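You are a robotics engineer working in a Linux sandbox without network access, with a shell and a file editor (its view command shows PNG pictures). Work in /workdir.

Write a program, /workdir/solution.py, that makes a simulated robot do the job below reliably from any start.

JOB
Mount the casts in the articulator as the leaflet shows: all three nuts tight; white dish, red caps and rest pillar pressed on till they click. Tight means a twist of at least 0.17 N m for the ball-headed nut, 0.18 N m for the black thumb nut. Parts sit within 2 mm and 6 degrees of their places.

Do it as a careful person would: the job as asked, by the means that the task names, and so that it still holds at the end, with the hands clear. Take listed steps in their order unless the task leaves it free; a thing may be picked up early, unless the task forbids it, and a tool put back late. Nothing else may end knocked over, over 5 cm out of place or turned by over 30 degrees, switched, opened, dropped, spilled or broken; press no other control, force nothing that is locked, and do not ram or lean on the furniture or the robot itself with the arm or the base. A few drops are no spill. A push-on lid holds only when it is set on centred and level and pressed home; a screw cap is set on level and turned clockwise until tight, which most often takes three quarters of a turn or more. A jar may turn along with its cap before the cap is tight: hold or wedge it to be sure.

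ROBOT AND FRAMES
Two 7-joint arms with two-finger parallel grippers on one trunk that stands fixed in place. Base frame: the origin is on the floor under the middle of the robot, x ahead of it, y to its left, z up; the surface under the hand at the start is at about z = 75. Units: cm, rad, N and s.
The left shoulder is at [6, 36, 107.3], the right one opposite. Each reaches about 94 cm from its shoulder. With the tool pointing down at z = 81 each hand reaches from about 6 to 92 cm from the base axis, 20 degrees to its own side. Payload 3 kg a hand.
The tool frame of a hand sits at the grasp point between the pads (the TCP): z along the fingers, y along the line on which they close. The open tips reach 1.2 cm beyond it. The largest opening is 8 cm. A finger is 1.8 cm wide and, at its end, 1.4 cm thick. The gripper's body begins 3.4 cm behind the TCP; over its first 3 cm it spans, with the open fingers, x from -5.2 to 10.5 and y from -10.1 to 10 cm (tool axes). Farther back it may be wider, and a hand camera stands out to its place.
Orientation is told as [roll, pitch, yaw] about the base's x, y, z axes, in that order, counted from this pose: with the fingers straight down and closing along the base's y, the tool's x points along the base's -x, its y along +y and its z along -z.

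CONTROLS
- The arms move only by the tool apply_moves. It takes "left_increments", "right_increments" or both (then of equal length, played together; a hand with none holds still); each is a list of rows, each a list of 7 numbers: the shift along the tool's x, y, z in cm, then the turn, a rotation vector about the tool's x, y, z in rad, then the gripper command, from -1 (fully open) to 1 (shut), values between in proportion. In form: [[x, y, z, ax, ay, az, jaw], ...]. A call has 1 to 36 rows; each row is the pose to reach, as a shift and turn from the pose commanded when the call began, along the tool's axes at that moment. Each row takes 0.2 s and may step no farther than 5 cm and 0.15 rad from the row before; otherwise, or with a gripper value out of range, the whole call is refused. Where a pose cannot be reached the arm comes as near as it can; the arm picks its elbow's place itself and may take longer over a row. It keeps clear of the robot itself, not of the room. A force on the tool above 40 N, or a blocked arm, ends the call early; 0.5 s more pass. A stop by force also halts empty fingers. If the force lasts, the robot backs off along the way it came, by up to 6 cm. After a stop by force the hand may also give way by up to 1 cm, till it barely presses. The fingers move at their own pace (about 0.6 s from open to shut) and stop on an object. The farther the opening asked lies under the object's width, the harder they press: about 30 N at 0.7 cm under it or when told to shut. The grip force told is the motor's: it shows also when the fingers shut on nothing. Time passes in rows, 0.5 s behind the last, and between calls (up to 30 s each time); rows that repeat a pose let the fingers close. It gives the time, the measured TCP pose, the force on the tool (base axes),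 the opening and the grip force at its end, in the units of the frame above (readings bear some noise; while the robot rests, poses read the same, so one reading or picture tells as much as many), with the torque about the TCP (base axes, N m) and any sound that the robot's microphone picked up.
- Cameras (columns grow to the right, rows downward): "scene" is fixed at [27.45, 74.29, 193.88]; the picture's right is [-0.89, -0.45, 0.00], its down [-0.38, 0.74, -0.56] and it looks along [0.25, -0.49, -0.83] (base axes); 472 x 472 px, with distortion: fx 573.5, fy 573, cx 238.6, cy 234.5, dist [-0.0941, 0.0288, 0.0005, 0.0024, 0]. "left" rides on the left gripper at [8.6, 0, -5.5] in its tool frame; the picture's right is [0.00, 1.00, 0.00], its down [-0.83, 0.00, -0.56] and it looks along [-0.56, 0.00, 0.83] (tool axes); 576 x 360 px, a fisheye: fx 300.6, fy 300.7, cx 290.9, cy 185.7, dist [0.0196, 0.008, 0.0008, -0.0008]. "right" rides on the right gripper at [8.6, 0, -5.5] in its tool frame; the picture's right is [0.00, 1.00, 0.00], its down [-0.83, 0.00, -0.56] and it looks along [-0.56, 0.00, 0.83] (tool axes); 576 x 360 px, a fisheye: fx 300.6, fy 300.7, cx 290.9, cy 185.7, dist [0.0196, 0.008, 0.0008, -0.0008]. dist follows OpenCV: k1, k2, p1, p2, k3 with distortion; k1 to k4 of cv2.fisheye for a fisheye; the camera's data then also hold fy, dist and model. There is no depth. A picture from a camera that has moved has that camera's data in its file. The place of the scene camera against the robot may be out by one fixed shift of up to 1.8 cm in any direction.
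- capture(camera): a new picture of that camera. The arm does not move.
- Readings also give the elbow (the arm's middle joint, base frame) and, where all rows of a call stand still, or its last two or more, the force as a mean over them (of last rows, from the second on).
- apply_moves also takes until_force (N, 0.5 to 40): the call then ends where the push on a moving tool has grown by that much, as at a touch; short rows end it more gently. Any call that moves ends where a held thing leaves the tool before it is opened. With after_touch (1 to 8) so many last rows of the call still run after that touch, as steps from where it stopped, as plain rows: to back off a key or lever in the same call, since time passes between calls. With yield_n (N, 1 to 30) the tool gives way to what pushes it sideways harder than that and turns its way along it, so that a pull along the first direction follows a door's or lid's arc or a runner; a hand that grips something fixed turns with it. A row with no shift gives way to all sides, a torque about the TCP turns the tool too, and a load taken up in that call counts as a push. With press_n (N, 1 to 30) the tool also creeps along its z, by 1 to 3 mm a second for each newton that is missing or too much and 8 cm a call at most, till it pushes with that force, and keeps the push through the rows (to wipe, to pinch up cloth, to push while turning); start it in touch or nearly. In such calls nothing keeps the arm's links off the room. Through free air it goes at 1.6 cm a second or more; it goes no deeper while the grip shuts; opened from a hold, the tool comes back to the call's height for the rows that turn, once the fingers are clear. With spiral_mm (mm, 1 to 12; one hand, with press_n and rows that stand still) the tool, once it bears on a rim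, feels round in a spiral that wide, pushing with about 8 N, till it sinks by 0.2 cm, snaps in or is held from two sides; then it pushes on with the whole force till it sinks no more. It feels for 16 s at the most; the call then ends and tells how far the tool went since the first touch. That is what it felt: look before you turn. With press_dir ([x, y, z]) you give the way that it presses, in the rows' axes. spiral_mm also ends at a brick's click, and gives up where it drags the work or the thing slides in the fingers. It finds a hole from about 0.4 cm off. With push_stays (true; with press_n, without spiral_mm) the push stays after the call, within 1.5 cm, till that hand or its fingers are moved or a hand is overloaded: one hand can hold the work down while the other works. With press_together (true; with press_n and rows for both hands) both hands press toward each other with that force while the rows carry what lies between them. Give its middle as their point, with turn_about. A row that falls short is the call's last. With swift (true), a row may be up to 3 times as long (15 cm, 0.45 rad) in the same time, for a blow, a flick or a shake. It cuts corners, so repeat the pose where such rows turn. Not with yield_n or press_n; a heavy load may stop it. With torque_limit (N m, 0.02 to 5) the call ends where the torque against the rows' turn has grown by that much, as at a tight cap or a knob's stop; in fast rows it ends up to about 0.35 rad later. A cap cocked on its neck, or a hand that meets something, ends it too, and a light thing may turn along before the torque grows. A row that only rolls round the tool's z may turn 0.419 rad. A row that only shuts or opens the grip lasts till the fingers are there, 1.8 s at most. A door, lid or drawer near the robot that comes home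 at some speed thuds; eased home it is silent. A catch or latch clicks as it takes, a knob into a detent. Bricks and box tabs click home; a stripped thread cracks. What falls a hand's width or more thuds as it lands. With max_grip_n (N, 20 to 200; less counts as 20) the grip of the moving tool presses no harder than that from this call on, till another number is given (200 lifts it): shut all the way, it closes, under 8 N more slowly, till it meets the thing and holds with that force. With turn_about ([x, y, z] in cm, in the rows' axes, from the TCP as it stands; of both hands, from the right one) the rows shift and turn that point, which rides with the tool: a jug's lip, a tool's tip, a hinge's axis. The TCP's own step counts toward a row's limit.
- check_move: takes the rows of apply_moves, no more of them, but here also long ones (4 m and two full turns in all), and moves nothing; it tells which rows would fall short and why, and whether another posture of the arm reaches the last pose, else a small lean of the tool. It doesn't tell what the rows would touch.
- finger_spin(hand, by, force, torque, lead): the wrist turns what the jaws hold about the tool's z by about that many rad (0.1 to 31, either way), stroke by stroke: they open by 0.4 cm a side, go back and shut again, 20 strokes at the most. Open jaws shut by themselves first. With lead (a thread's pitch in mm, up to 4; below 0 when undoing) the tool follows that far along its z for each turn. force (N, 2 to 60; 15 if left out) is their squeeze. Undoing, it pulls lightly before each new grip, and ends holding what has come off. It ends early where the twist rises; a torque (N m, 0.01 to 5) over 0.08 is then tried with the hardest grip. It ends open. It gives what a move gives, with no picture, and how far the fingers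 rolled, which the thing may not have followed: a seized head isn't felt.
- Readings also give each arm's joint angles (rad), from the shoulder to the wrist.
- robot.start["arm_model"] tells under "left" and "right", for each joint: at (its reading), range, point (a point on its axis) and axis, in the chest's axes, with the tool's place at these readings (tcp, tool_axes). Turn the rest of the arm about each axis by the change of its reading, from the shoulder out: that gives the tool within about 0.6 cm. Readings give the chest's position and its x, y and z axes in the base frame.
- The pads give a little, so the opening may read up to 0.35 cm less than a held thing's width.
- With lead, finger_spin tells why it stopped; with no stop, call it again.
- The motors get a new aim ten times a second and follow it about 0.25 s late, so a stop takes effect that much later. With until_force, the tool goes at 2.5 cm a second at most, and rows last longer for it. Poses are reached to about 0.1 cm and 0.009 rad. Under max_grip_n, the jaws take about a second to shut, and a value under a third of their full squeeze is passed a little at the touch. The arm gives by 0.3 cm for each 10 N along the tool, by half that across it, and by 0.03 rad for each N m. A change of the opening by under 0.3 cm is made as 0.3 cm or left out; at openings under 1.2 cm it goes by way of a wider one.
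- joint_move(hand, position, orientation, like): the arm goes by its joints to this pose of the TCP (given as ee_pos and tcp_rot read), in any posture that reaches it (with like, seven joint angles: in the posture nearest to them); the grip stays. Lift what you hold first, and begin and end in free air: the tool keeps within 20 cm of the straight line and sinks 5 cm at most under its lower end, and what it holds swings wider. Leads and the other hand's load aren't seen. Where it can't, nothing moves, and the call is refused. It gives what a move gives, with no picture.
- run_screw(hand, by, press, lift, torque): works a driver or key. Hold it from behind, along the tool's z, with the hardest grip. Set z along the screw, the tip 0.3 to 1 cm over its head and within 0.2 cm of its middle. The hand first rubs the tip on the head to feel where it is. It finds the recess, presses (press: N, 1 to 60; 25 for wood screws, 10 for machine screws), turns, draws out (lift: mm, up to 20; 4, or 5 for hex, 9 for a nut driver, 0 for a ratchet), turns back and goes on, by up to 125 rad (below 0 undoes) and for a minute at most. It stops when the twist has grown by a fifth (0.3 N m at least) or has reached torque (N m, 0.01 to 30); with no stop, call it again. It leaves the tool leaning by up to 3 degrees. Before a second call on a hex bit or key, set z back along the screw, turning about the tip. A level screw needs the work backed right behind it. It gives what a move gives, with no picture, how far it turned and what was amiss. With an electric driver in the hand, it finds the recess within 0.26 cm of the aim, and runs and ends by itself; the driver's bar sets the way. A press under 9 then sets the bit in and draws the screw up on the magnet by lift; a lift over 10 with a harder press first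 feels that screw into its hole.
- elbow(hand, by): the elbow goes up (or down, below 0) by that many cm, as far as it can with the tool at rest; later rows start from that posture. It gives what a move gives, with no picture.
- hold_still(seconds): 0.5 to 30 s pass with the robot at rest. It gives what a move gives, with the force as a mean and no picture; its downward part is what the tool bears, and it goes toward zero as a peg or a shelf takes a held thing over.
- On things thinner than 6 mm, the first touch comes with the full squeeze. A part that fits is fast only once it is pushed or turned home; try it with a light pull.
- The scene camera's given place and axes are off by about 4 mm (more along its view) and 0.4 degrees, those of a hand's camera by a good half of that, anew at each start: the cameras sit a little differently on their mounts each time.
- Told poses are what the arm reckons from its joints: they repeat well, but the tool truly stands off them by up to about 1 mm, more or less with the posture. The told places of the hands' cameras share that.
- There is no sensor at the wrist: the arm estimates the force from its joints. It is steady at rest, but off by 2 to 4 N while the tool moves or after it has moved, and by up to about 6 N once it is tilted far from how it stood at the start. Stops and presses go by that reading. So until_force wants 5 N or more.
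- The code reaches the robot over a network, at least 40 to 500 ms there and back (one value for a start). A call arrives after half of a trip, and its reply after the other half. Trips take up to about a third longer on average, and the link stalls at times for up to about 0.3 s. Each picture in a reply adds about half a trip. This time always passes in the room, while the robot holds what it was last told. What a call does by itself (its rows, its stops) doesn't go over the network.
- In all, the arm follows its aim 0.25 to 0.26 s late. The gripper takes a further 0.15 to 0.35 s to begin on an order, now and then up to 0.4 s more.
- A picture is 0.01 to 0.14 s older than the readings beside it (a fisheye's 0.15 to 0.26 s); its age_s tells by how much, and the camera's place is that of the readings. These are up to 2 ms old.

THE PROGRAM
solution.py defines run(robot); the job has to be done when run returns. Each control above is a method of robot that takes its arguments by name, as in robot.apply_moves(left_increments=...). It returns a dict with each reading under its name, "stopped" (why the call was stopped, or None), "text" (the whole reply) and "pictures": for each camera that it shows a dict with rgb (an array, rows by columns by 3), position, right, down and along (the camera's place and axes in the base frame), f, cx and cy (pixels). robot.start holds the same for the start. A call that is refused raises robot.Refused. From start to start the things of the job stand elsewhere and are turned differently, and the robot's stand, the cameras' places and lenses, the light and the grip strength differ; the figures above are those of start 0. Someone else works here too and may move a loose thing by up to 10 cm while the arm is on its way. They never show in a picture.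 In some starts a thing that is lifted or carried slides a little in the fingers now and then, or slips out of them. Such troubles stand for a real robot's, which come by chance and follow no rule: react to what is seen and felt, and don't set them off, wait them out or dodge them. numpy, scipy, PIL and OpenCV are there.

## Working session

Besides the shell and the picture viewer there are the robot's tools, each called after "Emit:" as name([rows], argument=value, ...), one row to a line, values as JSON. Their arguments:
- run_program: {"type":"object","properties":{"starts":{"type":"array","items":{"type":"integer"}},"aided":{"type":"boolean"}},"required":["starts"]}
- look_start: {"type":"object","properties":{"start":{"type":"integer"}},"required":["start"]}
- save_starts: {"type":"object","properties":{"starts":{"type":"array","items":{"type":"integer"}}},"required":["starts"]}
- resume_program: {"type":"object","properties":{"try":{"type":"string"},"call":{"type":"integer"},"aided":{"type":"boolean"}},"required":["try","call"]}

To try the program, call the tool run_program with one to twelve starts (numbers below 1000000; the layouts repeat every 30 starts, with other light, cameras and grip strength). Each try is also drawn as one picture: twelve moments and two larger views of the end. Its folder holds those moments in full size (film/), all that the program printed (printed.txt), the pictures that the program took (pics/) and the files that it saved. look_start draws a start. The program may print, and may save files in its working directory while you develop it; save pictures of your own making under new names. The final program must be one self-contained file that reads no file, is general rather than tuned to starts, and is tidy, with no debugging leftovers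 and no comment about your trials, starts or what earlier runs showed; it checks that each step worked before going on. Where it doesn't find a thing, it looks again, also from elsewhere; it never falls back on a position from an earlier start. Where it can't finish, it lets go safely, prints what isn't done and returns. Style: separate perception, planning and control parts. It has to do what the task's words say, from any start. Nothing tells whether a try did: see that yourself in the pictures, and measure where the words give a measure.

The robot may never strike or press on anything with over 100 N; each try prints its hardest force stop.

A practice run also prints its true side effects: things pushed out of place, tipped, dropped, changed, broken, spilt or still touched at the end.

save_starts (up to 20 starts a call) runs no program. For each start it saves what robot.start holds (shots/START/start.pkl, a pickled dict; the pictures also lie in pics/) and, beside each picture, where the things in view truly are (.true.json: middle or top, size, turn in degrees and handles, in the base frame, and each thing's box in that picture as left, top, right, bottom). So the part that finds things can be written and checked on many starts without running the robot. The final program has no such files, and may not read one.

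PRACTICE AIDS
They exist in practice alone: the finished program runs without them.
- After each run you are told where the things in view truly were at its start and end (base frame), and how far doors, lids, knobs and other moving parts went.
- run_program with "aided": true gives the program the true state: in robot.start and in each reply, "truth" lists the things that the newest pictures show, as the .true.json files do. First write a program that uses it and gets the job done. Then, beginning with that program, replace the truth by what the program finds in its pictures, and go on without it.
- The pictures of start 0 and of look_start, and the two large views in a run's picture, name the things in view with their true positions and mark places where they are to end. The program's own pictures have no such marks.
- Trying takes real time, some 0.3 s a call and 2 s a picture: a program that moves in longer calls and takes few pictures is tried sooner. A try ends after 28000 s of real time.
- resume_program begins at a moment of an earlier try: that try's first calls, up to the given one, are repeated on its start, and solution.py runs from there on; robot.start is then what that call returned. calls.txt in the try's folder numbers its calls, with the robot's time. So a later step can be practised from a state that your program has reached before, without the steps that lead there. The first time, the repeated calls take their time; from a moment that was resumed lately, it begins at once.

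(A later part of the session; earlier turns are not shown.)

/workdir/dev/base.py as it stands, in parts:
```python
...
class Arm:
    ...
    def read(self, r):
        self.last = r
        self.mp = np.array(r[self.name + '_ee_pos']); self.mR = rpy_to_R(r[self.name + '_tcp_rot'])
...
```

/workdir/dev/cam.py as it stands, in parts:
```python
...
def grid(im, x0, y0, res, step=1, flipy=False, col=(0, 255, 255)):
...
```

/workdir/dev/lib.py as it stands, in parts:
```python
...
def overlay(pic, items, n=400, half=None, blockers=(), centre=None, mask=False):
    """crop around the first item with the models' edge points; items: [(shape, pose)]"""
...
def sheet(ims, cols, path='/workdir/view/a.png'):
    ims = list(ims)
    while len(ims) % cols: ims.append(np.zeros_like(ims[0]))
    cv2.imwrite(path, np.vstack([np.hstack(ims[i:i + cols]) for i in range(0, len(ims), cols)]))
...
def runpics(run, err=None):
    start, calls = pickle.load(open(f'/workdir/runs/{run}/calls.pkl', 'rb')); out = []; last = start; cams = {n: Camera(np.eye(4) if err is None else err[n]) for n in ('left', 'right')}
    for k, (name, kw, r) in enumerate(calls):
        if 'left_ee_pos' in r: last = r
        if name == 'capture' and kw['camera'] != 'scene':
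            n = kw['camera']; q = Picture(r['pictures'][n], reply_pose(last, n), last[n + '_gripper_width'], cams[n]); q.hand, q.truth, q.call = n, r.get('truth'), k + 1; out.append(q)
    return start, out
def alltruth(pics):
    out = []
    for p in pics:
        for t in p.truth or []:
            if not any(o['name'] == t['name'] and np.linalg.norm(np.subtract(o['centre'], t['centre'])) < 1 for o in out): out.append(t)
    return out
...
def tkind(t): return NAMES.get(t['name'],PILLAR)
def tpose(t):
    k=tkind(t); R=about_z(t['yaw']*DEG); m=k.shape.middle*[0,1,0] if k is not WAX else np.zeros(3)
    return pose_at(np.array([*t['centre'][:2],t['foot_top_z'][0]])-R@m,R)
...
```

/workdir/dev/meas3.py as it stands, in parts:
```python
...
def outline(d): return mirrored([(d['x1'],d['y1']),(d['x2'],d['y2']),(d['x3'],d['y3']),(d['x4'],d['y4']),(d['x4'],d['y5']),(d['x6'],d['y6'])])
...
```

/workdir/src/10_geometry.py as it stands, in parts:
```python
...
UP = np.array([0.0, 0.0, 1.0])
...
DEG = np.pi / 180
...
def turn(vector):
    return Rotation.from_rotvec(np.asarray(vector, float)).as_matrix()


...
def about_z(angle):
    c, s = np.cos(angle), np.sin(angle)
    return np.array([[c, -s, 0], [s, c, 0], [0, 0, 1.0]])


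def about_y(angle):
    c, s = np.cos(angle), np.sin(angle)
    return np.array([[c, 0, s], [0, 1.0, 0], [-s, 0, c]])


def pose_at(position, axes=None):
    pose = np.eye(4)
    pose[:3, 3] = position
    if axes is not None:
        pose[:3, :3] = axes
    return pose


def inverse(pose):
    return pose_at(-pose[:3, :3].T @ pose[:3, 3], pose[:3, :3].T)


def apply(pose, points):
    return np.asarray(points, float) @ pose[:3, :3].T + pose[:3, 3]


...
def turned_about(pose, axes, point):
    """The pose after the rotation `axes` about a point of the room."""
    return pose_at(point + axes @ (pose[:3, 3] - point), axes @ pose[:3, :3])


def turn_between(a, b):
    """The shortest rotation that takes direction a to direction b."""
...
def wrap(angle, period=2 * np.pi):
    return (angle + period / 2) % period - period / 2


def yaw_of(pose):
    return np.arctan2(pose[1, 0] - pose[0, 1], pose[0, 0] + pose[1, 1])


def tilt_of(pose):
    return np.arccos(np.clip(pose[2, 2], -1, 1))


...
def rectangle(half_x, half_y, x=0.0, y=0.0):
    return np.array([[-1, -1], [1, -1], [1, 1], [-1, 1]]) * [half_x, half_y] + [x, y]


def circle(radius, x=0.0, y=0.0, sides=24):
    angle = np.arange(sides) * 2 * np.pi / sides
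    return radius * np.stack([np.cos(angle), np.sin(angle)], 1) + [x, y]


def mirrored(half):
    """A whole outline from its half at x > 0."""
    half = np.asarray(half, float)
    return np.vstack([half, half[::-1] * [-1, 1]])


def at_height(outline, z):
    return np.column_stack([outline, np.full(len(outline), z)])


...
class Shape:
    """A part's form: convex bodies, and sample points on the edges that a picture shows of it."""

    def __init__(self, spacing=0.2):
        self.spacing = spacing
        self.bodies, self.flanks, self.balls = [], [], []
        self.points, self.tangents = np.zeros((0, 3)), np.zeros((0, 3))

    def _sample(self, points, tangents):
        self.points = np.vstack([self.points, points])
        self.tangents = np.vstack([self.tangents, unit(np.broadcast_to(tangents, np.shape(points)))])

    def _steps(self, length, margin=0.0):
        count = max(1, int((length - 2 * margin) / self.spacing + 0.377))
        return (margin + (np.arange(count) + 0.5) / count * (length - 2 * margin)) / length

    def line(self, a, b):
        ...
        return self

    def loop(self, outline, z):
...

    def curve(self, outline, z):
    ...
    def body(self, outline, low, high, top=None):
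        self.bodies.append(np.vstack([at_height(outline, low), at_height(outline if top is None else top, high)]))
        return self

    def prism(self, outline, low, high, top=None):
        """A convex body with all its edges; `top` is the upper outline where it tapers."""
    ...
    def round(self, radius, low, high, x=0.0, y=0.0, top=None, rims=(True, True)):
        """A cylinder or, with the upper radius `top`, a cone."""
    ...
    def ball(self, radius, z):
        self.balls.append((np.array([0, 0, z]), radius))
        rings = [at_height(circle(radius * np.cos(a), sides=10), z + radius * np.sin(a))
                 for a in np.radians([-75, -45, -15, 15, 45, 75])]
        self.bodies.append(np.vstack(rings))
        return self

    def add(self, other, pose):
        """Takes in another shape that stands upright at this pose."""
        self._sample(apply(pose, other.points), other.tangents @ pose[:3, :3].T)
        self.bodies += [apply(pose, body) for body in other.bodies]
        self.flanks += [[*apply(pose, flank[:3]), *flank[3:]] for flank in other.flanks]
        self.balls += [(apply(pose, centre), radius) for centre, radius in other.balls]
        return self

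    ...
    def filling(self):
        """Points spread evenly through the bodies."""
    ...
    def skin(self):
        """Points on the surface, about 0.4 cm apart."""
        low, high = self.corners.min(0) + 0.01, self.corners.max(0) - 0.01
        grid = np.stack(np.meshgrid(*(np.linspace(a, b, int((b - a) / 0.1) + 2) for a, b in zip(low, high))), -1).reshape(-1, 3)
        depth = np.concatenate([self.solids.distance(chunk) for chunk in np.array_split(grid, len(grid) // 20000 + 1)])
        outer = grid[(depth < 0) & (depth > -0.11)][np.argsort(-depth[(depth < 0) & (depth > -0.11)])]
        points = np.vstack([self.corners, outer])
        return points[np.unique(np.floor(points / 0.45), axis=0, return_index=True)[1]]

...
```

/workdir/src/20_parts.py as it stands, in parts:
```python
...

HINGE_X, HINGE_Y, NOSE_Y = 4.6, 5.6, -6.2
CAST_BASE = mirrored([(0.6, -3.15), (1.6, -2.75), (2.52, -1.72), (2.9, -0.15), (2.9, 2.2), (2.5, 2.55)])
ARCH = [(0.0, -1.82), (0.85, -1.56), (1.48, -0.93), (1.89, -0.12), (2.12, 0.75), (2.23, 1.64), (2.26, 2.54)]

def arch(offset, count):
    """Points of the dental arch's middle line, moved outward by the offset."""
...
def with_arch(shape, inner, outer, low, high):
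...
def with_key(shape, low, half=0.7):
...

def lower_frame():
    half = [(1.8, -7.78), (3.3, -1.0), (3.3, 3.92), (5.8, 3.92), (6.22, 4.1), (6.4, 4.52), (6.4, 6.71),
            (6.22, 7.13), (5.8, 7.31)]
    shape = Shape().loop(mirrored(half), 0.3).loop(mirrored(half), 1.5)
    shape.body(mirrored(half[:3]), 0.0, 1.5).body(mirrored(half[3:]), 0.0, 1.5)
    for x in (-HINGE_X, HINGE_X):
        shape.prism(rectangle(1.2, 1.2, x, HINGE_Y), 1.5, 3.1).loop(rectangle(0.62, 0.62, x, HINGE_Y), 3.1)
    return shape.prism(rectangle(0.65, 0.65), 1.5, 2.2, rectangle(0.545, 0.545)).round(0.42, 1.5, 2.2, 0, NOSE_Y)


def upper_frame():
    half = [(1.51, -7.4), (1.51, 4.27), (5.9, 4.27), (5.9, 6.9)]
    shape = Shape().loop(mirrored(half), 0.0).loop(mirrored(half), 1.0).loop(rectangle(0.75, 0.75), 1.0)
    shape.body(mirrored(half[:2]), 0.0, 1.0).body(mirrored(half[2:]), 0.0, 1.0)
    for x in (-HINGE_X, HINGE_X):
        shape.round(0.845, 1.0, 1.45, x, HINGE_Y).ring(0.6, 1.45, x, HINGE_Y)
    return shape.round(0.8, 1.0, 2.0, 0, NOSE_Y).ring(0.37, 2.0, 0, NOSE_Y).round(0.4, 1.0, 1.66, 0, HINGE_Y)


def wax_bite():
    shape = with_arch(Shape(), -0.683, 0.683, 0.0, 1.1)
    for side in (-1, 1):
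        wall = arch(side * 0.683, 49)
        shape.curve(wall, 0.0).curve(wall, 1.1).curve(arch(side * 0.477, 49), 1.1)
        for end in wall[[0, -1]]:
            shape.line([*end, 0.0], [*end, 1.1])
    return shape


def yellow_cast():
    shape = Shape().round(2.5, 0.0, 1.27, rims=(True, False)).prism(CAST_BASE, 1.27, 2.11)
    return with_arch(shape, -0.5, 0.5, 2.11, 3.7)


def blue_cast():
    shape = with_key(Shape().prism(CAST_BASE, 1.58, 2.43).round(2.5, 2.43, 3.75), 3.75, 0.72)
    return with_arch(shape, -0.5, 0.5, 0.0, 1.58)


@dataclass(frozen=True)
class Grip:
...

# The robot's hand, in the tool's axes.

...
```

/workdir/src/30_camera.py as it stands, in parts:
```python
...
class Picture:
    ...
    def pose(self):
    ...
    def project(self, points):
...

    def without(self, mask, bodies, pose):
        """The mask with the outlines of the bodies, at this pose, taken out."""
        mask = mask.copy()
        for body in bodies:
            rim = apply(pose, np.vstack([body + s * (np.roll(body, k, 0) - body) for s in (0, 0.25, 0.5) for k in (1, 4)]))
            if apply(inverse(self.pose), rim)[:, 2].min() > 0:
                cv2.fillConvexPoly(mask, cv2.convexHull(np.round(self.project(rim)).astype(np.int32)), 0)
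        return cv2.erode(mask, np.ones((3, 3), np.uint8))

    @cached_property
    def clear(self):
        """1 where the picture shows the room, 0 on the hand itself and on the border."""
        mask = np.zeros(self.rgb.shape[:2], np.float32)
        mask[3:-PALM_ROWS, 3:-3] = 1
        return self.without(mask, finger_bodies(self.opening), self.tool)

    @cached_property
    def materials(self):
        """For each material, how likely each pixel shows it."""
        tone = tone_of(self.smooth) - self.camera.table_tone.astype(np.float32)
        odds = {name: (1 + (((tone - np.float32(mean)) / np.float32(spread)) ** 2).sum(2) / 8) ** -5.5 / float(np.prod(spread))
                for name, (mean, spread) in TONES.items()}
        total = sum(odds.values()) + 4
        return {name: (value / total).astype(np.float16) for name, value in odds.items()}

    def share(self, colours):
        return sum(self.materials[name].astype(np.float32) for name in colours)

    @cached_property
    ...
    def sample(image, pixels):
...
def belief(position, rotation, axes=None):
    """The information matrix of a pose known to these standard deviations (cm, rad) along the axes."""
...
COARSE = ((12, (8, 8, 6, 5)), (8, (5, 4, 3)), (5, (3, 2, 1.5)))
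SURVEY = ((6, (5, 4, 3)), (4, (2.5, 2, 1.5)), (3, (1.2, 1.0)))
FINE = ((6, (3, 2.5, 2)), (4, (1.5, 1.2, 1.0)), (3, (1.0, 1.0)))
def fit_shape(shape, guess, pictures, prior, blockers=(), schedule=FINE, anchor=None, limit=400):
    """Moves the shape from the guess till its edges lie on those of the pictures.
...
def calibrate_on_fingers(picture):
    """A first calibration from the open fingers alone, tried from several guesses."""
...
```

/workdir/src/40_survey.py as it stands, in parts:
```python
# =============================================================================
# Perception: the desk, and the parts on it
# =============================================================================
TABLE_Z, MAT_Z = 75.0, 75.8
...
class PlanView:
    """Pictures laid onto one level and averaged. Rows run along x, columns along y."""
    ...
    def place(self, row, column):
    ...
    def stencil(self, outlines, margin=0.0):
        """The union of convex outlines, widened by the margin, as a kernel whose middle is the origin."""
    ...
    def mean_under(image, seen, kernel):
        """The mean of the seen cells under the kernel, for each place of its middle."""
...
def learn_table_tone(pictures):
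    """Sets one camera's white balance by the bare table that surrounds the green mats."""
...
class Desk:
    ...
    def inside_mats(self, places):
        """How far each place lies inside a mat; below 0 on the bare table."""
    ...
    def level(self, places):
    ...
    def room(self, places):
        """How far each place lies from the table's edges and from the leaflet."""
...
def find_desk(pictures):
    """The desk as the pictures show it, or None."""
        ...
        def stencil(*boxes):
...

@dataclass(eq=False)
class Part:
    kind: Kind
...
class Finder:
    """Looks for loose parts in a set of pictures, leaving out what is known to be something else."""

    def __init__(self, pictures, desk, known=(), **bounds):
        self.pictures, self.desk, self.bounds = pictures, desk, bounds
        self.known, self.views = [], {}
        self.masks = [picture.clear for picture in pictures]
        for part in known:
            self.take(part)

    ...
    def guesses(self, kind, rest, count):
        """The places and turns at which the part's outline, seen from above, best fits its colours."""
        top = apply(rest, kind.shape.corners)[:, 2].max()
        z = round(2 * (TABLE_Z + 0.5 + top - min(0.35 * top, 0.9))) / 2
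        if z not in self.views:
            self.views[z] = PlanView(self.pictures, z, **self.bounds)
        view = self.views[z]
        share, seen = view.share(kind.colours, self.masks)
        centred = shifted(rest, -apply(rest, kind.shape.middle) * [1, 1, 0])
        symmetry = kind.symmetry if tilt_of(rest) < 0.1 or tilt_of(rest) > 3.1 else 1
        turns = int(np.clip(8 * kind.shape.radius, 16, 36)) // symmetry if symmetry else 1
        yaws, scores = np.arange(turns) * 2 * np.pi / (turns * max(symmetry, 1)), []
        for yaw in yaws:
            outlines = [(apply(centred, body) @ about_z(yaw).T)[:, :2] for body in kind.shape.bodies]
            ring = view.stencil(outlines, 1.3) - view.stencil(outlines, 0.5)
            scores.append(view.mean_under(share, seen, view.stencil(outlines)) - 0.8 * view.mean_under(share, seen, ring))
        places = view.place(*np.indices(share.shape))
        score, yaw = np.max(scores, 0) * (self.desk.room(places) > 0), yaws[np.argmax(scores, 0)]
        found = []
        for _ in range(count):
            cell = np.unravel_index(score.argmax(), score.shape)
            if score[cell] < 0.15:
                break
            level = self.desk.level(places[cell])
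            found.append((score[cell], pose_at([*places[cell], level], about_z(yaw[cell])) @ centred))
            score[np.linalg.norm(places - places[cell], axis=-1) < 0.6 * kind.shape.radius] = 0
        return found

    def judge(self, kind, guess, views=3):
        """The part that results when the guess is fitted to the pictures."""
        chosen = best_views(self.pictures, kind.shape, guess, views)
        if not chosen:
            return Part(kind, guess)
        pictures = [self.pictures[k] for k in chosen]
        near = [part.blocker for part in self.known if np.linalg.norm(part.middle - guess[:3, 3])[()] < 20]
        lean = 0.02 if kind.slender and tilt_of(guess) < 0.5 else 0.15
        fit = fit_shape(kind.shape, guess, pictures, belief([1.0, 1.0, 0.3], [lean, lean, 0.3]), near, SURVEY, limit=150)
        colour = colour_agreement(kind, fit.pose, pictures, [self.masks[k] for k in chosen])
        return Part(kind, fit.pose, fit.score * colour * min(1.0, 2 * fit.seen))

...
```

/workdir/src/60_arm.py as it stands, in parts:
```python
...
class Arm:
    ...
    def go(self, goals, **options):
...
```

View /workdir/view/a.png

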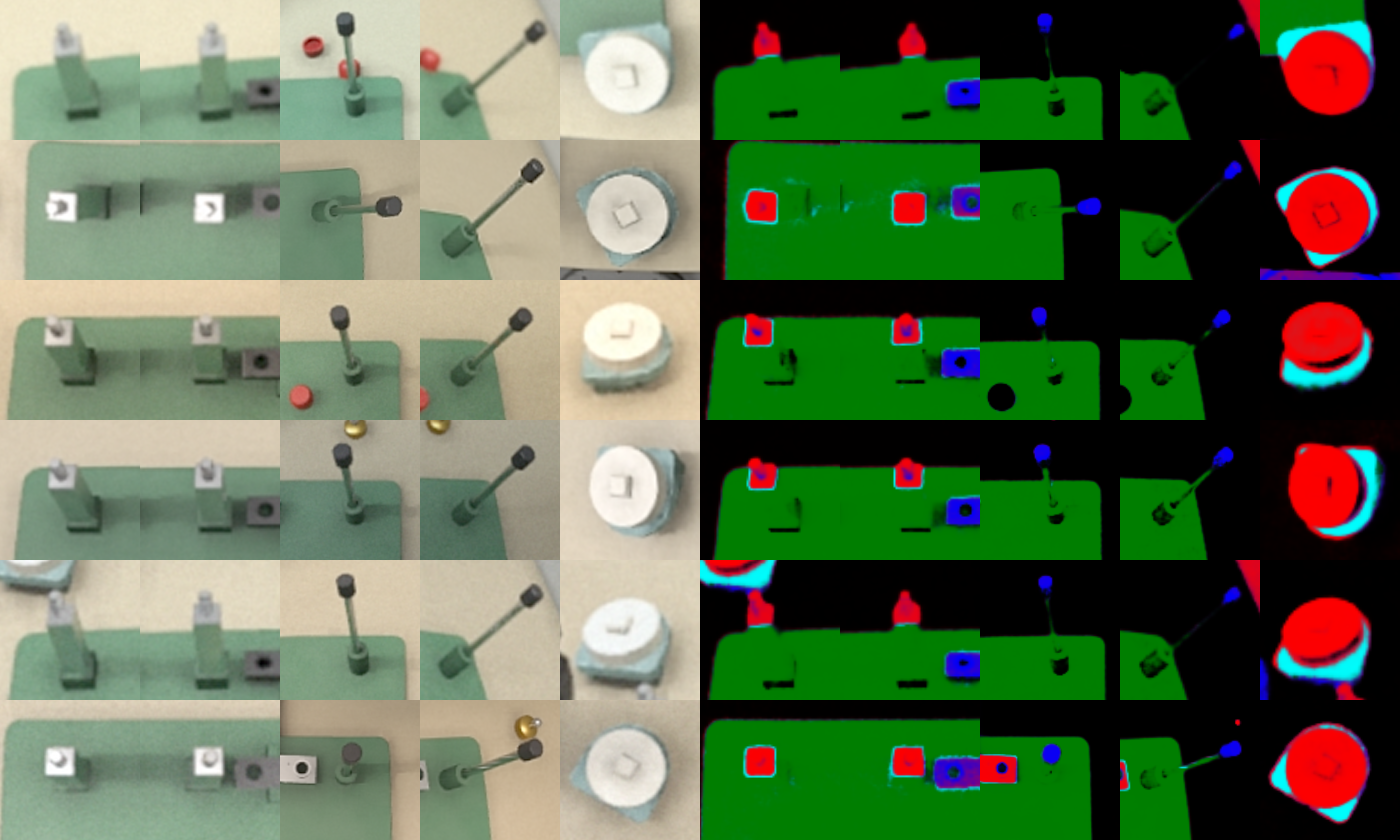

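```bash
cd /workdir && rm -f dev/resume.txt && python3 - <<'E'
import re
p='src/10_geometry.py'; s=open(p).read()
s=s.replace('''    """A part's form: convex bodies, and sample points on the edges that a picture shows of it."""

    def __init__(self, spacing=0.2):
        self.spacing = spacing
        self.bodies, self.flanks, self.balls = [], [], []
        self.points, self.tangents = np.zeros((0, 3)), np.zeros((0, 3))
''','''    """A part's form: convex bodies, their colours, and sample points on the edges that a picture shows of it."""

    def __init__(self, spacing=0.2):
        self.spacing, self.paint = spacing, ()
        self.bodies, self.paints, self.flanks, self.balls = [], [], [], []
        self.points, self.tangents = np.zeros((0, 3)), np.zeros((0, 3))

    def painted(self, *colours):
        """Sets the colours of the bodies that follow; none for a surface that mirrors the room."""
        self.paint = colours
        return self
''')
s=s.replace('''at_height(outline if top is None else top, high)]))
        return self
''','''at_height(outline if top is None else top, high)]))
        self.paints.append(self.paint)
        return self
''')
s=s.replace('''        self.bodies.append(np.vstack(rings))
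''','''        self.bodies.append(np.vstack(rings))
        self.paints.append(self.paint)
''')
s=s.replace('''        self.bodies += [apply(pose, body) for body in other.bodies]
''','''        self.bodies += [apply(pose, body) for body in other.bodies]
        self.paints += other.paints
''')
s=s.replace('''        outer = grid[(depth < 0) & (depth > -0.11)][np.argsort(-depth[(depth < 0) & (depth > -0.11)])]
        points = np.vstack([self.corners, outer])
''','''        shallow = (depth < 0) & (depth > -0.11)
        points = np.vstack([self.corners, grid[shallow][np.argsort(-depth[shallow])]])
''')
open(p,'w').write(s)

p='src/20_parts.py'; s=open(p).read()
a=s.index('def lower_frame'); b=s.index("# The robot's hand")
s=s[:a]+'''def lower_frame():
    half = [(1.8, -7.78), (3.3, -1.0), (3.3, 3.92), (5.8, 3.92), (6.22, 4.1), (6.4, 4.52), (6.4, 6.71),
            (6.22, 7.13), (5.8, 7.31)]
    shape = Shape().painted('dark').loop(mirrored(half), 0.3).loop(mirrored(half), 1.5)
    shape.body(mirrored(half[:3]), 0.0, 1.5).body(mirrored(half[3:]), 0.0, 1.5)
    for x in (-HINGE_X, HINGE_X):
        shape.prism(rectangle(1.2, 1.2, x, HINGE_Y), 1.5, 3.1).loop(rectangle(0.62, 0.62, x, HINGE_Y), 3.1)
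    shape.painted().prism(rectangle(0.65, 0.65), 1.5, 2.2, rectangle(0.545, 0.545))
    return shape.round(0.42, 1.5, 2.2, 0, NOSE_Y)


def dish():
    return Shape(0.12).painted(*PALE).round(1.4, 0, 1.4).ring(1.24, 1.4).ring(0.45, 0)


def post():
    shape = Shape().prism(rectangle(0.57, 0.57), 0, 1.4).prism(rectangle(0.8, 0.8), 1.4, 6.9)
    return shape.painted(*PALE).body(rectangle(0.8, 0.8), 6.85, 6.9).round(0.39, 6.9, 8.6)


def brace():
    shape = Shape().painted('dark').prism(rectangle(5.83, 1.0), 0, 0.78)
    return shape.ring(0.545, 0.78, HINGE_X).ring(0.545, 0.78, -HINGE_X)


def ball_nut():
    shape = Shape(0.12).painted('brass').round(1.23, 0, 1.02).ring(0.42, 0)
    return shape.painted().round(0.29, 1.02, 2.0, rims=(True, False)).ball(0.526, 2.357)


def plate(colour):
    return with_key(Shape().painted(colour).round(2.6, 0, 1.0), 1.0)


def yellow_cast():
    shape = Shape().painted('yellow').round(2.5, 0.0, 1.27, rims=(True, False)).prism(CAST_BASE, 1.27, 2.11)
    return with_arch(shape, -0.5, 0.5, 2.11, 3.7)


def wax_bite():
    shape = with_arch(Shape().painted('red'), -0.683, 0.683, 0.0, 1.1)
    for side in (-1, 1):
        wall = arch(side * 0.683, 49)
        shape.curve(wall, 0.0).curve(wall, 1.1).curve(arch(side * 0.477, 49), 1.1)
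        for end in wall[[0, -1]]:
            shape.line([*end, 0.0], [*end, 1.1])
    return shape


def blue_cast():
    shape = with_arch(Shape().painted('teal'), -0.5, 0.5, 0.0, 1.58).prism(CAST_BASE, 1.58, 2.43)
    return with_key(shape.painted(*PALE).round(2.5, 2.43, 3.75), 3.75, 0.72)


def upper_frame():
    half = [(1.51, -7.4), (1.51, 4.27), (5.9, 4.27), (5.9, 6.9)]
    shape = Shape().painted(*PALE).loop(mirrored(half), 0.0).loop(mirrored(half), 1.0).loop(rectangle(0.75, 0.75), 1.0)
    shape.body(mirrored(half[:2]), 0.0, 1.0).body(mirrored(half[2:]), 0.0, 1.0).painted()
    for x in (-HINGE_X, HINGE_X):
        shape.round(0.845, 1.0, 1.45, x, HINGE_Y).ring(0.6, 1.45, x, HINGE_Y)
    return shape.round(0.8, 1.0, 2.0, 0, NOSE_Y).ring(0.37, 2.0, 0, NOSE_Y).round(0.4, 1.0, 1.66, 0, HINGE_Y)


def pin():
    return Shape(0.15).round(0.33, 0, 11.1, rims=(False, False)).painted('dark').round(0.68, 11.1, 12.5)


def thumb_nut():
    return Shape(0.12).painted('dark').round(1.475, 0, 1.28).ring(0.31, 1.28)


def cap():
    shape = Shape(0.12).painted('red').round(1.12, 0, 1.09, rims=(True, False)).ring(0.88, 0)
    return shape.round(1.12, 1.09, 1.4, top=0.91, rims=(False, True))


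def pillar():
    shape = Shape(0.12).painted(*PALE).round(0.68, 0, 3.0).ring(0.5, 0)
    shape.painted('dark').round(0.7, 3.0, 3.55, rims=(False, False))
    return shape.round(0.7, 3.55, 3.9, top=0.49, rims=(False, True))


@dataclass(frozen=True)
class Grip:
    """Where the pads may hold a part: the point between them, and the ways they close (none: all round)."""
    point: tuple
    width: float
    bearings: tuple = ()


TILT_STEP = 2.5 * DEG
TILTS = np.arange(144) * TILT_STEP


@dataclass(frozen=True, eq=False)
class Kind:
    name: str
    shape: Shape
    colours: tuple              # by which it is looked for
    grips: tuple
    symmetry: int = 1           # equal positions in a turn about z; 0 for a round part
    reversible: bool = False    # fits either way up
    slender: bool = False       # stands only in a holder
    squeeze: float = 200.0      # the hardest grip that it is given

    def laid(self, tilt, bearing):
        """The part's pose on the level z = 0, tilted about the line on which pads of this bearing close."""
        axes = about_y(tilt) @ about_z(-np.pi / 2 - bearing)
        points = self.shape.corners @ axes.T
        return pose_at(-np.append((axes @ self.shape.middle)[:2], points[:, 2].min()), axes)

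    @lru_cache(None)
    def settling(self, bearing):
        """For each of the TILTS, the number of the tilt at which the part comes to rest when let go."""
        heights = [apply(self.laid(tilt, bearing), self.shape.centroid)[2] for tilt in TILTS]
        numbers = np.arange(len(TILTS))
        ends = (numbers + np.argmin([np.roll(heights, 1), heights, np.roll(heights, -1)], 0) - 1) % len(TILTS)
        for _ in range(7):
            ends = ends[ends]
        return ends

    @cached_property
    def rests(self):
        """The poses in which the part lies stable, the upright one first."""
        bearing = (self.grips[0].bearings or (0.0,))[0]
        ends = self.settling(bearing)
        stable = [k for k in range(1, len(TILTS)) if ends[k - 4] == ends[(k + 4) % len(TILTS)] == k]
        limit = 91 if self.reversible else 360 if self.symmetry == 1 else 181
        return [self.laid(TILTS[k], bearing) for k in [0] + stable if TILTS[k] < limit * DEG]


ACROSS, LENGTHWISE = (0.0, np.pi), (np.pi / 2, -np.pi / 2)

LOWER = Kind('lower frame', lower_frame(), ('dark',), (Grip((0, 1.6, 1.0), 6.6, ACROSS),))
DISH = Kind('white dish', dish(), PALE, (Grip((0, 0, 0.8), 2.8),), 0)
POST = Kind('post', post(), PALE, (Grip((0, 0, 6.0), 1.6, ACROSS + LENGTHWISE),), 4, slender=True)
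BRACE = Kind('brace', brace(), ('dark',), (Grip((0, 0, 0.4), 2.0, LENGTHWISE),), 2, reversible=True)
NUT = Kind('ball-headed nut', ball_nut(), ('brass',), (Grip((0, 0, 0.55), 2.46),), 0)
BLUE_PLATE = Kind('blue plate', plate('blue'), ('blue',), (Grip((0, 0, 0.55), 5.2),), 4)
YELLOW_CAST = Kind('yellow cast', yellow_cast(), ('yellow',), (Grip((0, 0.7, 1.7), 5.8, ACROSS),))
WAX = Kind('wax bite', wax_bite(), ('red',), (Grip((0, 1.4, 0.6), 5.8, ACROSS),), squeeze=20.0)
BLUE_CAST = Kind('blue cast', blue_cast(), PALE, (Grip((0, 0.7, 2.1), 5.8, ACROSS), Grip((0, 0, 3.2), 5.0)))
ORANGE_PLATE = Kind('orange plate', plate('orange').painted().round(0.29, 1.62, 2.85), ('orange',),
                    (Grip((0, 0, 0.55), 5.2),), 4)
UPPER = Kind('upper frame', upper_frame(), PALE, (Grip((0, 1.9, 0.55), 3.0, ACROSS),))
PIN = Kind('pin', pin(), ('dark',), (Grip((0, 0, 11.8), 1.36),), 0, slender=True)
THUMB_NUT = Kind('thumb nut', thumb_nut(), ('dark',), (Grip((0, 0, 0.7), 2.95),), 0, reversible=True)
CAP = Kind('red cap', cap(), ('red',), (Grip((0, 0, 0.65), 2.25),), 0)
PILLAR = Kind('rest pillar', pillar(), PALE + ('dark',), (Grip((0, 0, 2.9), 1.38), Grip((0, 0, 2.2), 1.38)), 0)


'''+s[b:]
s=s.replace("HINGE_X, HINGE_Y, NOSE_Y = 4.6, 5.6, -6.2\n","HINGE_X, HINGE_Y, NOSE_Y = 4.6, 5.6, -6.2\nPALE = ('white', 'metal')\n")
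open(p,'w').write(s)

p='src/30_camera.py'; s=open(p).read()
a=s.index('    def without(self'); b=s.index('    @cached_property\n    def clear')
s=s[:a]+'''    def outline(self, body):
        """The polygon, in pixels, that a convex body fills; None where it reaches behind the camera."""
        if apply(inverse(self.pose), body)[:, 2].min() <= 0:
            return None
        if len(body) <= 8:
            body = np.vstack([body + share * (np.roll(body, k, 0) - body) for share in (0, 0.25, 0.5) for k in (1, 4)])
        return cv2.convexHull(np.round(self.project(body)).astype(np.int32))

    def without(self, mask, bodies, pose):
        """The mask with the bodies, at this pose, taken out."""
        mask = mask.copy()
        for polygon in (self.outline(apply(pose, body)) for body in bodies):
            if polygon is not None:
                cv2.polylines(cv2.fillConvexPoly(mask, polygon, 0), [polygon], True, 0, 2)
        return mask

'''+s[b:]
s=s.replace('''    def share(self, colours):
        return sum(self.materials[name].astype(np.float32) for name in colours)
''','''    def share(self, colours, window=np.s_[:]):
        return sum(self.materials[name][window].astype(np.float32) for name in colours)
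''')
s=s.replace('''        return {name: (value / total).astype(np.float16) for name, value in odds.items()}
''','''        slope = np.hypot(*np.gradient(cv2.GaussianBlur(tone[..., 2], (0, 0), 1.0)))
        return {'edge': slope > 0.02, **{name: (value / total).astype(np.float16) for name, value in odds.items()}}
''').replace('"""For each material, how likely each pixel shows it."""','"""For each material, how likely each pixel shows it; and where the brightness has an edge."""')
open(p,'w').write(s)

p='src/40_survey.py'; s=open(p).read()
a=s.index('@dataclass(eq=False)\nclass Part')
open('src/35_desk.py','w').write(s[:a].rstrip()+'\n')
E
rm src/40_survey.py
sed -i 's/# Perception: the desk, and the parts on it/# Perception: the desk/' src/35_desk.py
cat > src/40_finder.py <<'E'


# =============================================================================
# Perception: the parts
# =============================================================================

@dataclass(eq=False)
class Part:
    kind: Kind
    pose: np.ndarray
    rating: float = 0.0     # how well the pictures bear it out, from 0 to 1

    @property
    def middle(self):
        return apply(self.pose, self.kind.shape.middle)

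    @property
    def blocker(self):
        return self.kind.shape, self.pose

    @property
    def in_holder(self):
        return self.kind.slender and tilt_of(self.pose) < 0.5


def colour_agreement(kind, pose, pictures, masks):
    """How well the part's colours fill its outline in the pictures, and end with it."""
    shape, sums = kind.shape, np.full(4, 1e-6)
    for picture, mask in zip(pictures, masks):
        eye = apply(inverse(pose), picture.eye)
        order = np.argsort([-abs(body[:, 2].mean() - eye[2]) for body in shape.bodies])
        polygons = [picture.outline(apply(pose, shape.bodies[k])) for k in order]
        if any(polygon is None for polygon in polygons):
            continue
        scale = picture.focal[0] / np.linalg.norm(eye - shape.middle)
        corners = np.vstack(polygons)[:, 0]
        low = np.maximum(corners.min(0) - int(scale), 0)
        window = np.s_[low[1]:max(0, corners[:, 1].max() + int(scale)), low[0]:max(0, corners[:, 0].max() + int(scale))]
        seen = mask[window]
        if min(seen.shape) < 2:
            continue
        paints, labels = sorted(set(shape.paints)), np.zeros(seen.shape, np.uint8)
        for k, polygon in zip(order, polygons):
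            cv2.fillConvexPoly(labels, polygon - low, 1 + paints.index(shape.paints[k]))
        for label, paint in enumerate(paints, 1):
            if paint:
                inside = seen * cv2.erode(np.uint8(labels == label), None)
                sums[:2] += (inside * picture.share(paint, window)).sum(), inside.sum()
        away = cv2.distanceTransform(np.uint8(labels == 0), cv2.DIST_L2, 3)
        around = seen * (away > 1.5 + 0.05 * scale) * (away < 2.5 + 0.4 * scale)
        sums[2:] += (around * picture.share(kind.colours, window)).sum(), around.sum()
    return sums[0] / (sums[1] + 10) * (1 - sums[2] / (sums[3] + 10))


def best_views(pictures, shape, pose, count):
    """The numbers of the pictures that show most of the shape, and largest."""
    points = apply(pose, shape.filling[:40])
    worth = [p.sample(p.clear, p.project(points)).mean() ** 2 / np.linalg.norm(points[0] - p.eye) for p in pictures]
    return [k for k in np.argsort(worth)[::-1][:count] if worth[k] > 0.4 * max(worth)]


def yaws_of(kind, rest):
    """The turns about the vertical that have to be told apart for a part that lies like this."""
    symmetry = kind.symmetry if abs(rest[2, 2]) > 0.99 else 1
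    count = int(np.clip(8 * kind.shape.radius, 16, 36)) // symmetry if symmetry else 1
    return np.arange(count) * 2 * np.pi / (count * max(symmetry, 1))


class Finder:
    """Looks for loose parts in a set of pictures, leaving out what is known to be something else."""

    def __init__(self, pictures, desk, known=(), around=None):
        self.pictures, self.desk = pictures, desk
        self.bounds = ((desk.front, desk.right), (desk.front + 65, desk.left)) if around is None else \
            (around[:2] - 18, around[:2] + 18)
        self.known, self.views = [], {}
        self.masks = [picture.clear for picture in pictures]
        for part in known:
            self.take(part)

    def take(self, part):
        self.known.append(part)
        self.masks = [p.without(mask, part.kind.shape.bodies, part.pose) for p, mask in zip(self.pictures, self.masks)]

    def placed(self, rest, place, yaw):
        return pose_at([*place[:2], self.desk.level(place)], about_z(yaw)) @ rest

    def guesses(self, kind, rest, count):
        """The places and turns at which the part's outline, seen from above, best fits its colours."""
        shape = kind.shape
        bodies = [apply(rest, body) for body, paint in zip(shape.bodies, shape.paints)
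                  if rest[2, 2] < 0.9 or (paint and set(paint) <= set(kind.colours))]
        low, top = np.vstack(bodies)[:, 2].min(), np.vstack(bodies)[:, 2].max()
        z = round(2 * (TABLE_Z + 0.5 + top - min(0.4 * (top - low), 0.9))) / 2
        if z not in self.views:
            self.views[z] = PlanView(self.pictures, z, *self.bounds)
        view, yaws, scores = self.views[z], yaws_of(kind, rest), []
        share, seen = view.share(kind.colours, self.masks)
        for yaw in yaws:
            outlines = [(body @ about_z(yaw).T)[:, :2] for body in bodies]
            ring = view.stencil(outlines, 1.3) - view.stencil(outlines, 0.5)
            scores.append(view.mean_under(share, seen, view.stencil(outlines)) - 0.8 * view.mean_under(share, seen, ring))
        places = view.place(*np.indices(share.shape))
        score, yaw = np.max(scores, 0) * (self.desk.room(places) > 0), yaws[np.argmax(scores, 0)]
        found = []
        for _ in range(count):
            cell = np.unravel_index(score.argmax(), score.shape)
            if score[cell] < 0.12:
                break
            found.append((score[cell], self.placed(rest, places[cell], yaw[cell])))
            score[np.linalg.norm(places - places[cell], axis=-1) < 0.6 * min(shape.radius, 5)] = 0
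        return found

    def _views_of(self, kind, pose):
        chosen = best_views(self.pictures, kind.shape, pose, 3)
        return [self.pictures[k] for k in chosen], [self.masks[k] for k in chosen]

    def judge(self, kind, guess, lean=0.15):
        """The part that results when the guess is fitted to the pictures."""
        pictures, masks = self._views_of(kind, guess)
        part = Part(kind, guess)
        if not pictures:
            return part
        near = [other.blocker for other in self.known if np.linalg.norm(other.middle - part.middle) < 16]
        schedule = COARSE + FINE[1:] if np.linalg.norm(part.middle - pictures[0].eye) < 25 else SURVEY
        lean = min(lean, 0.015) if part.in_holder else lean
        fit = fit_shape(kind.shape, guess, pictures, belief([1.0, 1.0, 0.3], [lean, lean, 0.3]), near, schedule, limit=200)
        return Part(kind, fit.pose, fit.score * colour_agreement(kind, fit.pose, pictures, masks) * min(1.0, 2 * fit.seen))

    def variants(self, part, rests):
        """Other poses that the part might have at about its place."""
        kind, poses = part.kind, []
        pictures, masks = self._views_of(kind, part.pose)
        for rest in rests:
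            turned = [self.placed(rest, part.middle, yaw) for yaw in yaws_of(kind, rest)]
            poses += sorted(turned, key=lambda pose: -colour_agreement(kind, pose, pictures, masks))[:2]
        if abs(self.desk.inside_mats(part.middle)) < kind.shape.radius and not kind.slender:
            lean = min(0.45, 0.7 / kind.shape.radius)
            poses += [turned_about(poses[0], turn([*axis, 0]), part.middle) for axis in circle(lean, sides=4)]
        return poses

    def levelled(self, part):
        """The part lying quite flat, if it does so within what the pictures can tell."""
        for rest in part.kind.rests:
            side = part.pose[:3, :3] @ about_z(0 if part.kind.symmetry else np.arctan2(*part.pose[2, 1::-1])
                                                - np.arctan2(*rest[2, 1::-1]))
            up = side @ rest[2, :3]
            if np.arccos(min(up[2], 1)) < 0.1 / part.kind.shape.radius:
                return self.judge(part.kind, turned_about(part.pose, turn_between(up, UP), part.middle), 0.003)
        return part

    def find(self, kind, expected=None, thorough=False):
        """The best candidate for a part of this kind, or None."""
        rests = kind.rests if thorough or kind.shape.radius < 2.5 else kind.rests[:1]
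        guesses = sorted((guess for rest in rests for guess in self.guesses(kind, rest, 3)), key=lambda guess: -guess[0])
        poses = [pose for _, pose in guesses[:4 + 2 * len(rests)]] + ([] if expected is None else [expected])
        if not poses:
            return None
        parts = sorted((self.judge(kind, pose) for pose in poses), key=lambda part: -part.rating)
        rivals = [part for part in parts if np.linalg.norm(part.middle - parts[0].middle) > 2
                  and part.rating > 0.5 * parts[0].rating]
        parts += [self.judge(kind, pose) for part in parts[:1] + rivals[:1] for pose in self.variants(part, rests)]
        return self.levelled(max(parts, key=lambda part: part.rating))
E
cd dev && cat > t4.py <<'E'
from lib import *
import time
ORDER=[LOWER,UPPER,BLUE_CAST,BRACE,YELLOW_CAST,BLUE_PLATE,ORANGE_PLATE,WAX,PIN,POST,POST,NUT,NUT,CAP,CAP,DISH,THUMB_NUT,PILLAR]
if len(sys.argv)<2:
    for k in set(ORDER): print(k.name,[round(tilt_of(r)/DEG) for r in k.rests])
ims=[]
for run in sys.argv[1:]:
    st,P=runpics(run); P=P[:8]; T=alltruth(P); t0=time.time()
    for n in('left','right'):
        Q=[p for p in P if p.hand==n]; learn_table_tone(Q); calibrate_on_fingers(Q[0])
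    d=find_desk(P); F=Finder(P,d); out=[]
    for k in ORDER:
        b=F.find(k)
        if not b: out.append(f'{k.name}: NONE'); continue
        F.take(b); tt=[t for t in T if tkind(t) is k]; t=min(tt,key=lambda t:np.linalg.norm(b.middle-t['centre'])) if tt else None
        e=np.linalg.norm(b.middle-t['centre']) if t else -1; dy=wrap(yaw_of(b.pose)-t['yaw']*DEG-np.pi/2*0,2*np.pi/k.symmetry)/DEG if t and k.symmetry==1 else 0
        out.append(f"{k.name[:6]} {b.rating:.2f} e{e:.1f}"+(f" t{tilt_of(b.pose)/DEG:.0f}/{t['tilt'] if t else '?'}" if tilt_of(b.pose)>.1 or t and t['tilt']>5 else '')+(f' y{dy:.0f}' if abs(dy)>5 else ''))
    print(run[-2:],'|'.join(out),round(time.time()-t0,1))
E
python3 t4.py; python3 t4.py 008_start3{0,1,2} > /tmp/o1 & python3 t4.py 008_start3{3,4,5} > /tmp/o2; wait; cat /tmp/o1 /tmp/o2
```

```text
pin [0, 88]
lower frame [0, 175]
upper frame [0, 178]
post [0, 90]
white dish [0, 90, 180]
blue plate [0, 90, 180]
wax bite [0, 90, 180, 90]
ball-headed nut [0, 90, 115]
blue cast [0, 90, 62]
orange plate [0, 142]
red cap [0, 90, 180]
brace [0]
thumb nut [0, 90]
rest pillar [0, 90, 180]
yellow cast [0, 90, 180, 118]
30 lower  0.52 e0.2|upper  0.59 e0.2 t7/6|blue c 0.45 e0.2 t14/14 y-98|brace 0.47 e0.3|yellow 0.56 e0.3|blue p 0.69 e0.2|orange 0.59 e0.2|wax bi 0.55 e0.3|pin 0.36 e0.3|post 0.31 e0.5|post 0.06 e26.4|ball-h 0.61 e0.2 t6/0|ball-h 0.48 e0.1|red ca 0.43 e0.4 t55/27|red ca 0.35 e4.9 t100/27|white  0.64 e0.1 t180/0|thumb  0.48 e0.1|rest p 0.16 e-1.0 t90/? 14.3
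31 lower  0.46 e0.3|upper  0.66 e0.2|blue c 0.50 e0.3 y99|brace 0.30 e0.2|yellow 0.58 e0.4|blue p 0.71 e0.4|orange 0.63 e0.3|wax bi 0.54 e0.3|pin 0.50 e0.2|post 0.51 e0.3|post 0.48 e0.4|ball-h 0.62 e0.4|ball-h 0.52 e0.2|red ca 0.58 e0.2|red ca 0.58 e21.2|white  0.57 e0.3|thumb  0.62 e0.3|rest p 0.13 e-1.0 t167/? 13.3
32 lower  0.50 e0.2|upper  0.53 e0.4 t5/6|blue c 0.42 e0.6 y-103|brace 0.49 e0.2|yellow 0.62 e0.1|blue p 0.69 e0.1|orange 0.69 e0.3|wax bi 0.52 e0.1|pin 0.38 e0.2|post 0.43 e0.2|post 0.42 e0.3|ball-h 0.55 e0.2|ball-h 0.50 e0.2|red ca 0.53 e0.2 t9/0|red ca 0.51 e15.8|white  0.54 e0.3|thumb  0.51 e0.1|rest p 0.07 e-1.0 t164/? 13.6
33 lower  0.51 e0.3|upper  0.50 e0.3|blue c 0.44 e0.6 y102|brace 0.47 e0.6 t7/0|yellow 0.63 e0.2|blue p 0.57 e0.3|orange 0.65 e0.3|wax bi 0.56 e0.2|pin 0.41 e0.3|post 0.42 e0.3|post 0.08 e26.3|ball-h 0.64 e0.3|ball-h 0.54 e0.4|red ca 0.60 e0.5|red ca 0.57 e8.0|white  0.67 e0.3 t180/0|thumb  0.51 e0.3|rest p 0.07 e-1.0 t90/? 14.6
34 lower  0.51 e0.3|upper  0.48 e0.4 t6/7|blue c 0.37 e0.7 y-115|brace 0.44 e0.5|yellow 0.50 e0.3|blue p 0.59 e0.5|orange 0.63 e0.2|wax bi 0.55 e0.3|pin 0.37 e0.5|post 0.36 e0.6|post 0.02 e33.6|ball-h 0.54 e0.2|ball-h 0.48 e0.2|red ca 0.60 e14.9|red ca 0.57 e0.2|white  0.52 e0.2 t180/0|thumb  0.60 e0.2 t26/27|rest p 0.28 e-1.0 t95/? 13.0
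35 lower  0.38 e0.2|upper  0.49 e0.1 t6/6|blue c 0.47 e0.5 y99|brace 0.35 e0.2|yellow 0.66 e0.1|blue p 0.72 e0.1|orange 0.68 e0.2|wax bi 0.54 e0.2|pin 0.46 e0.1|post 0.54 e0.1|post 0.50 e0.2|ball-h 0.64 e0.1|ball-h 0.61 e0.1|red ca 0.56 e14.0 t0/180|red ca 0.48 e0.3 t0/180|white  0.55 e0.1|thumb  0.48 e0.1|rest p 0.43 e-1.0 t90/? 13.2
```

```bash
cd /workdir/dev && cat > t7.py <<'E'
from lib import *
ORDER=[LOWER,UPPER,BLUE_CAST,BRACE,YELLOW_CAST,BLUE_PLATE,ORANGE_PLATE,WAX,PIN,POST,POST,NUT,NUT,CAP,CAP,DISH,THUMB_NUT,PILLAR]
ims=[]
for run in sys.argv[1:]:
    st,P=runpics(run); P=P[:8]; T=alltruth(P)
    for n in('left','right'):
        Q=[p for p in P if p.hand==n]; learn_table_tone(Q); calibrate_on_fingers(Q[0])
    d=find_desk(P); F=Finder(P,d)
    for k in ORDER:
        if k in(POST,PILLAR): print(run,k.name,[(round(float(s),2),p[:2,3].round(0).tolist()) for r in k.rests[:1+(k is PILLAR)] for s,p in F.guesses(k,r,4)],[t['centre'] for t in T if tkind(t) is k])
        b=F.find(k)
        if k in (BLUE_CAST,POST,PILLAR):
            v=best_views(P,k.shape,b.pose,2); ims.append(label(overlay(P[v[0]],[b.blocker],240),f'{b.rating:.2f}'))
            if k is BLUE_CAST: ims.append(overlay(P[v[0]],[(k.shape,tpose([t for t in T if tkind(t) is k][0]))],240))
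        F.take(b)
sheet(ims,5)
E
python3 t7.py 008_start3{0,3,2}
```

```text
008_start30 post [(0.74, [110.0, 57.0]), (0.68, [81.0, 41.0]), (0.68, [110.0, 31.0]), (0.66, [109.0, -28.0])] [[81.3, 41.7, 80.2], [82.1, 35.2, 80.2]]
008_start30 post [(0.74, [110.0, 57.0]), (0.68, [110.0, 31.0]), (0.66, [109.0, -28.0]), (0.65, [81.0, 35.0])] [[81.3, 41.7, 80.2], [82.1, 35.2, 80.2]]
008_start30 rest pillar [(0.73, [108.0, 67.0]), (0.72, [85.0, 35.0]), (0.7, [114.0, 65.0]), (0.67, [114.0, 34.0]), (0.9, [114.0, 66.0]), (0.88, [112.0, 65.0]), (0.77, [48.0, -54.0]), (0.75, [106.0, 66.0])] []
008_start33 post [(0.79, [90.0, 67.0]), (0.75, [103.0, 51.0]), (0.67, [72.0, 42.0]), (0.63, [99.0, 35.0])] [[72.5, 43.0, 80.2], [72.5, 36.5, 80.2]]
008_start33 post [(0.79, [90.0, 67.0]), (0.75, [103.0, 51.0]), (0.63, [99.0, 35.0]), (0.63, [72.0, 36.0])] [[72.5, 43.0, 80.2], [72.5, 36.5, 80.2]]
008_start33 rest pillar [(0.81, [96.0, 35.0]), (0.66, [104.0, -35.0]), (0.64, [103.0, -51.0]), (0.63, [97.0, 36.0]), (0.81, [101.0, -54.0]), (0.81, [42.0, -54.0]), (0.8, [42.0, 67.0]), (0.77, [103.0, -54.0])] []
008_start32 post [(0.84, [90.0, 67.0]), (0.73, [70.0, 42.0]), (0.72, [102.0, 51.0]), (0.64, [70.0, 35.0])] [[70.4, 41.7, 80.2], [70.3, 35.2, 80.2]]
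008_start32 post [(0.84, [90.0, 67.0]), (0.72, [102.0, 51.0]), (0.64, [70.0, 35.0]), (0.61, [103.0, -54.0])] [[70.4, 41.7, 80.2], [70.3, 35.2, 80.2]]
008_start32 rest pillar [(0.76, [104.0, 34.0]), (0.66, [104.0, -33.0]), (0.66, [103.0, -50.0]), (0.63, [39.0, -54.0]), (0.77, [101.0, 67.0]), (0.76, [100.0, 67.0]), (0.76, [38.0, -54.0]), (0.74, [79.0, 68.0])] []
```

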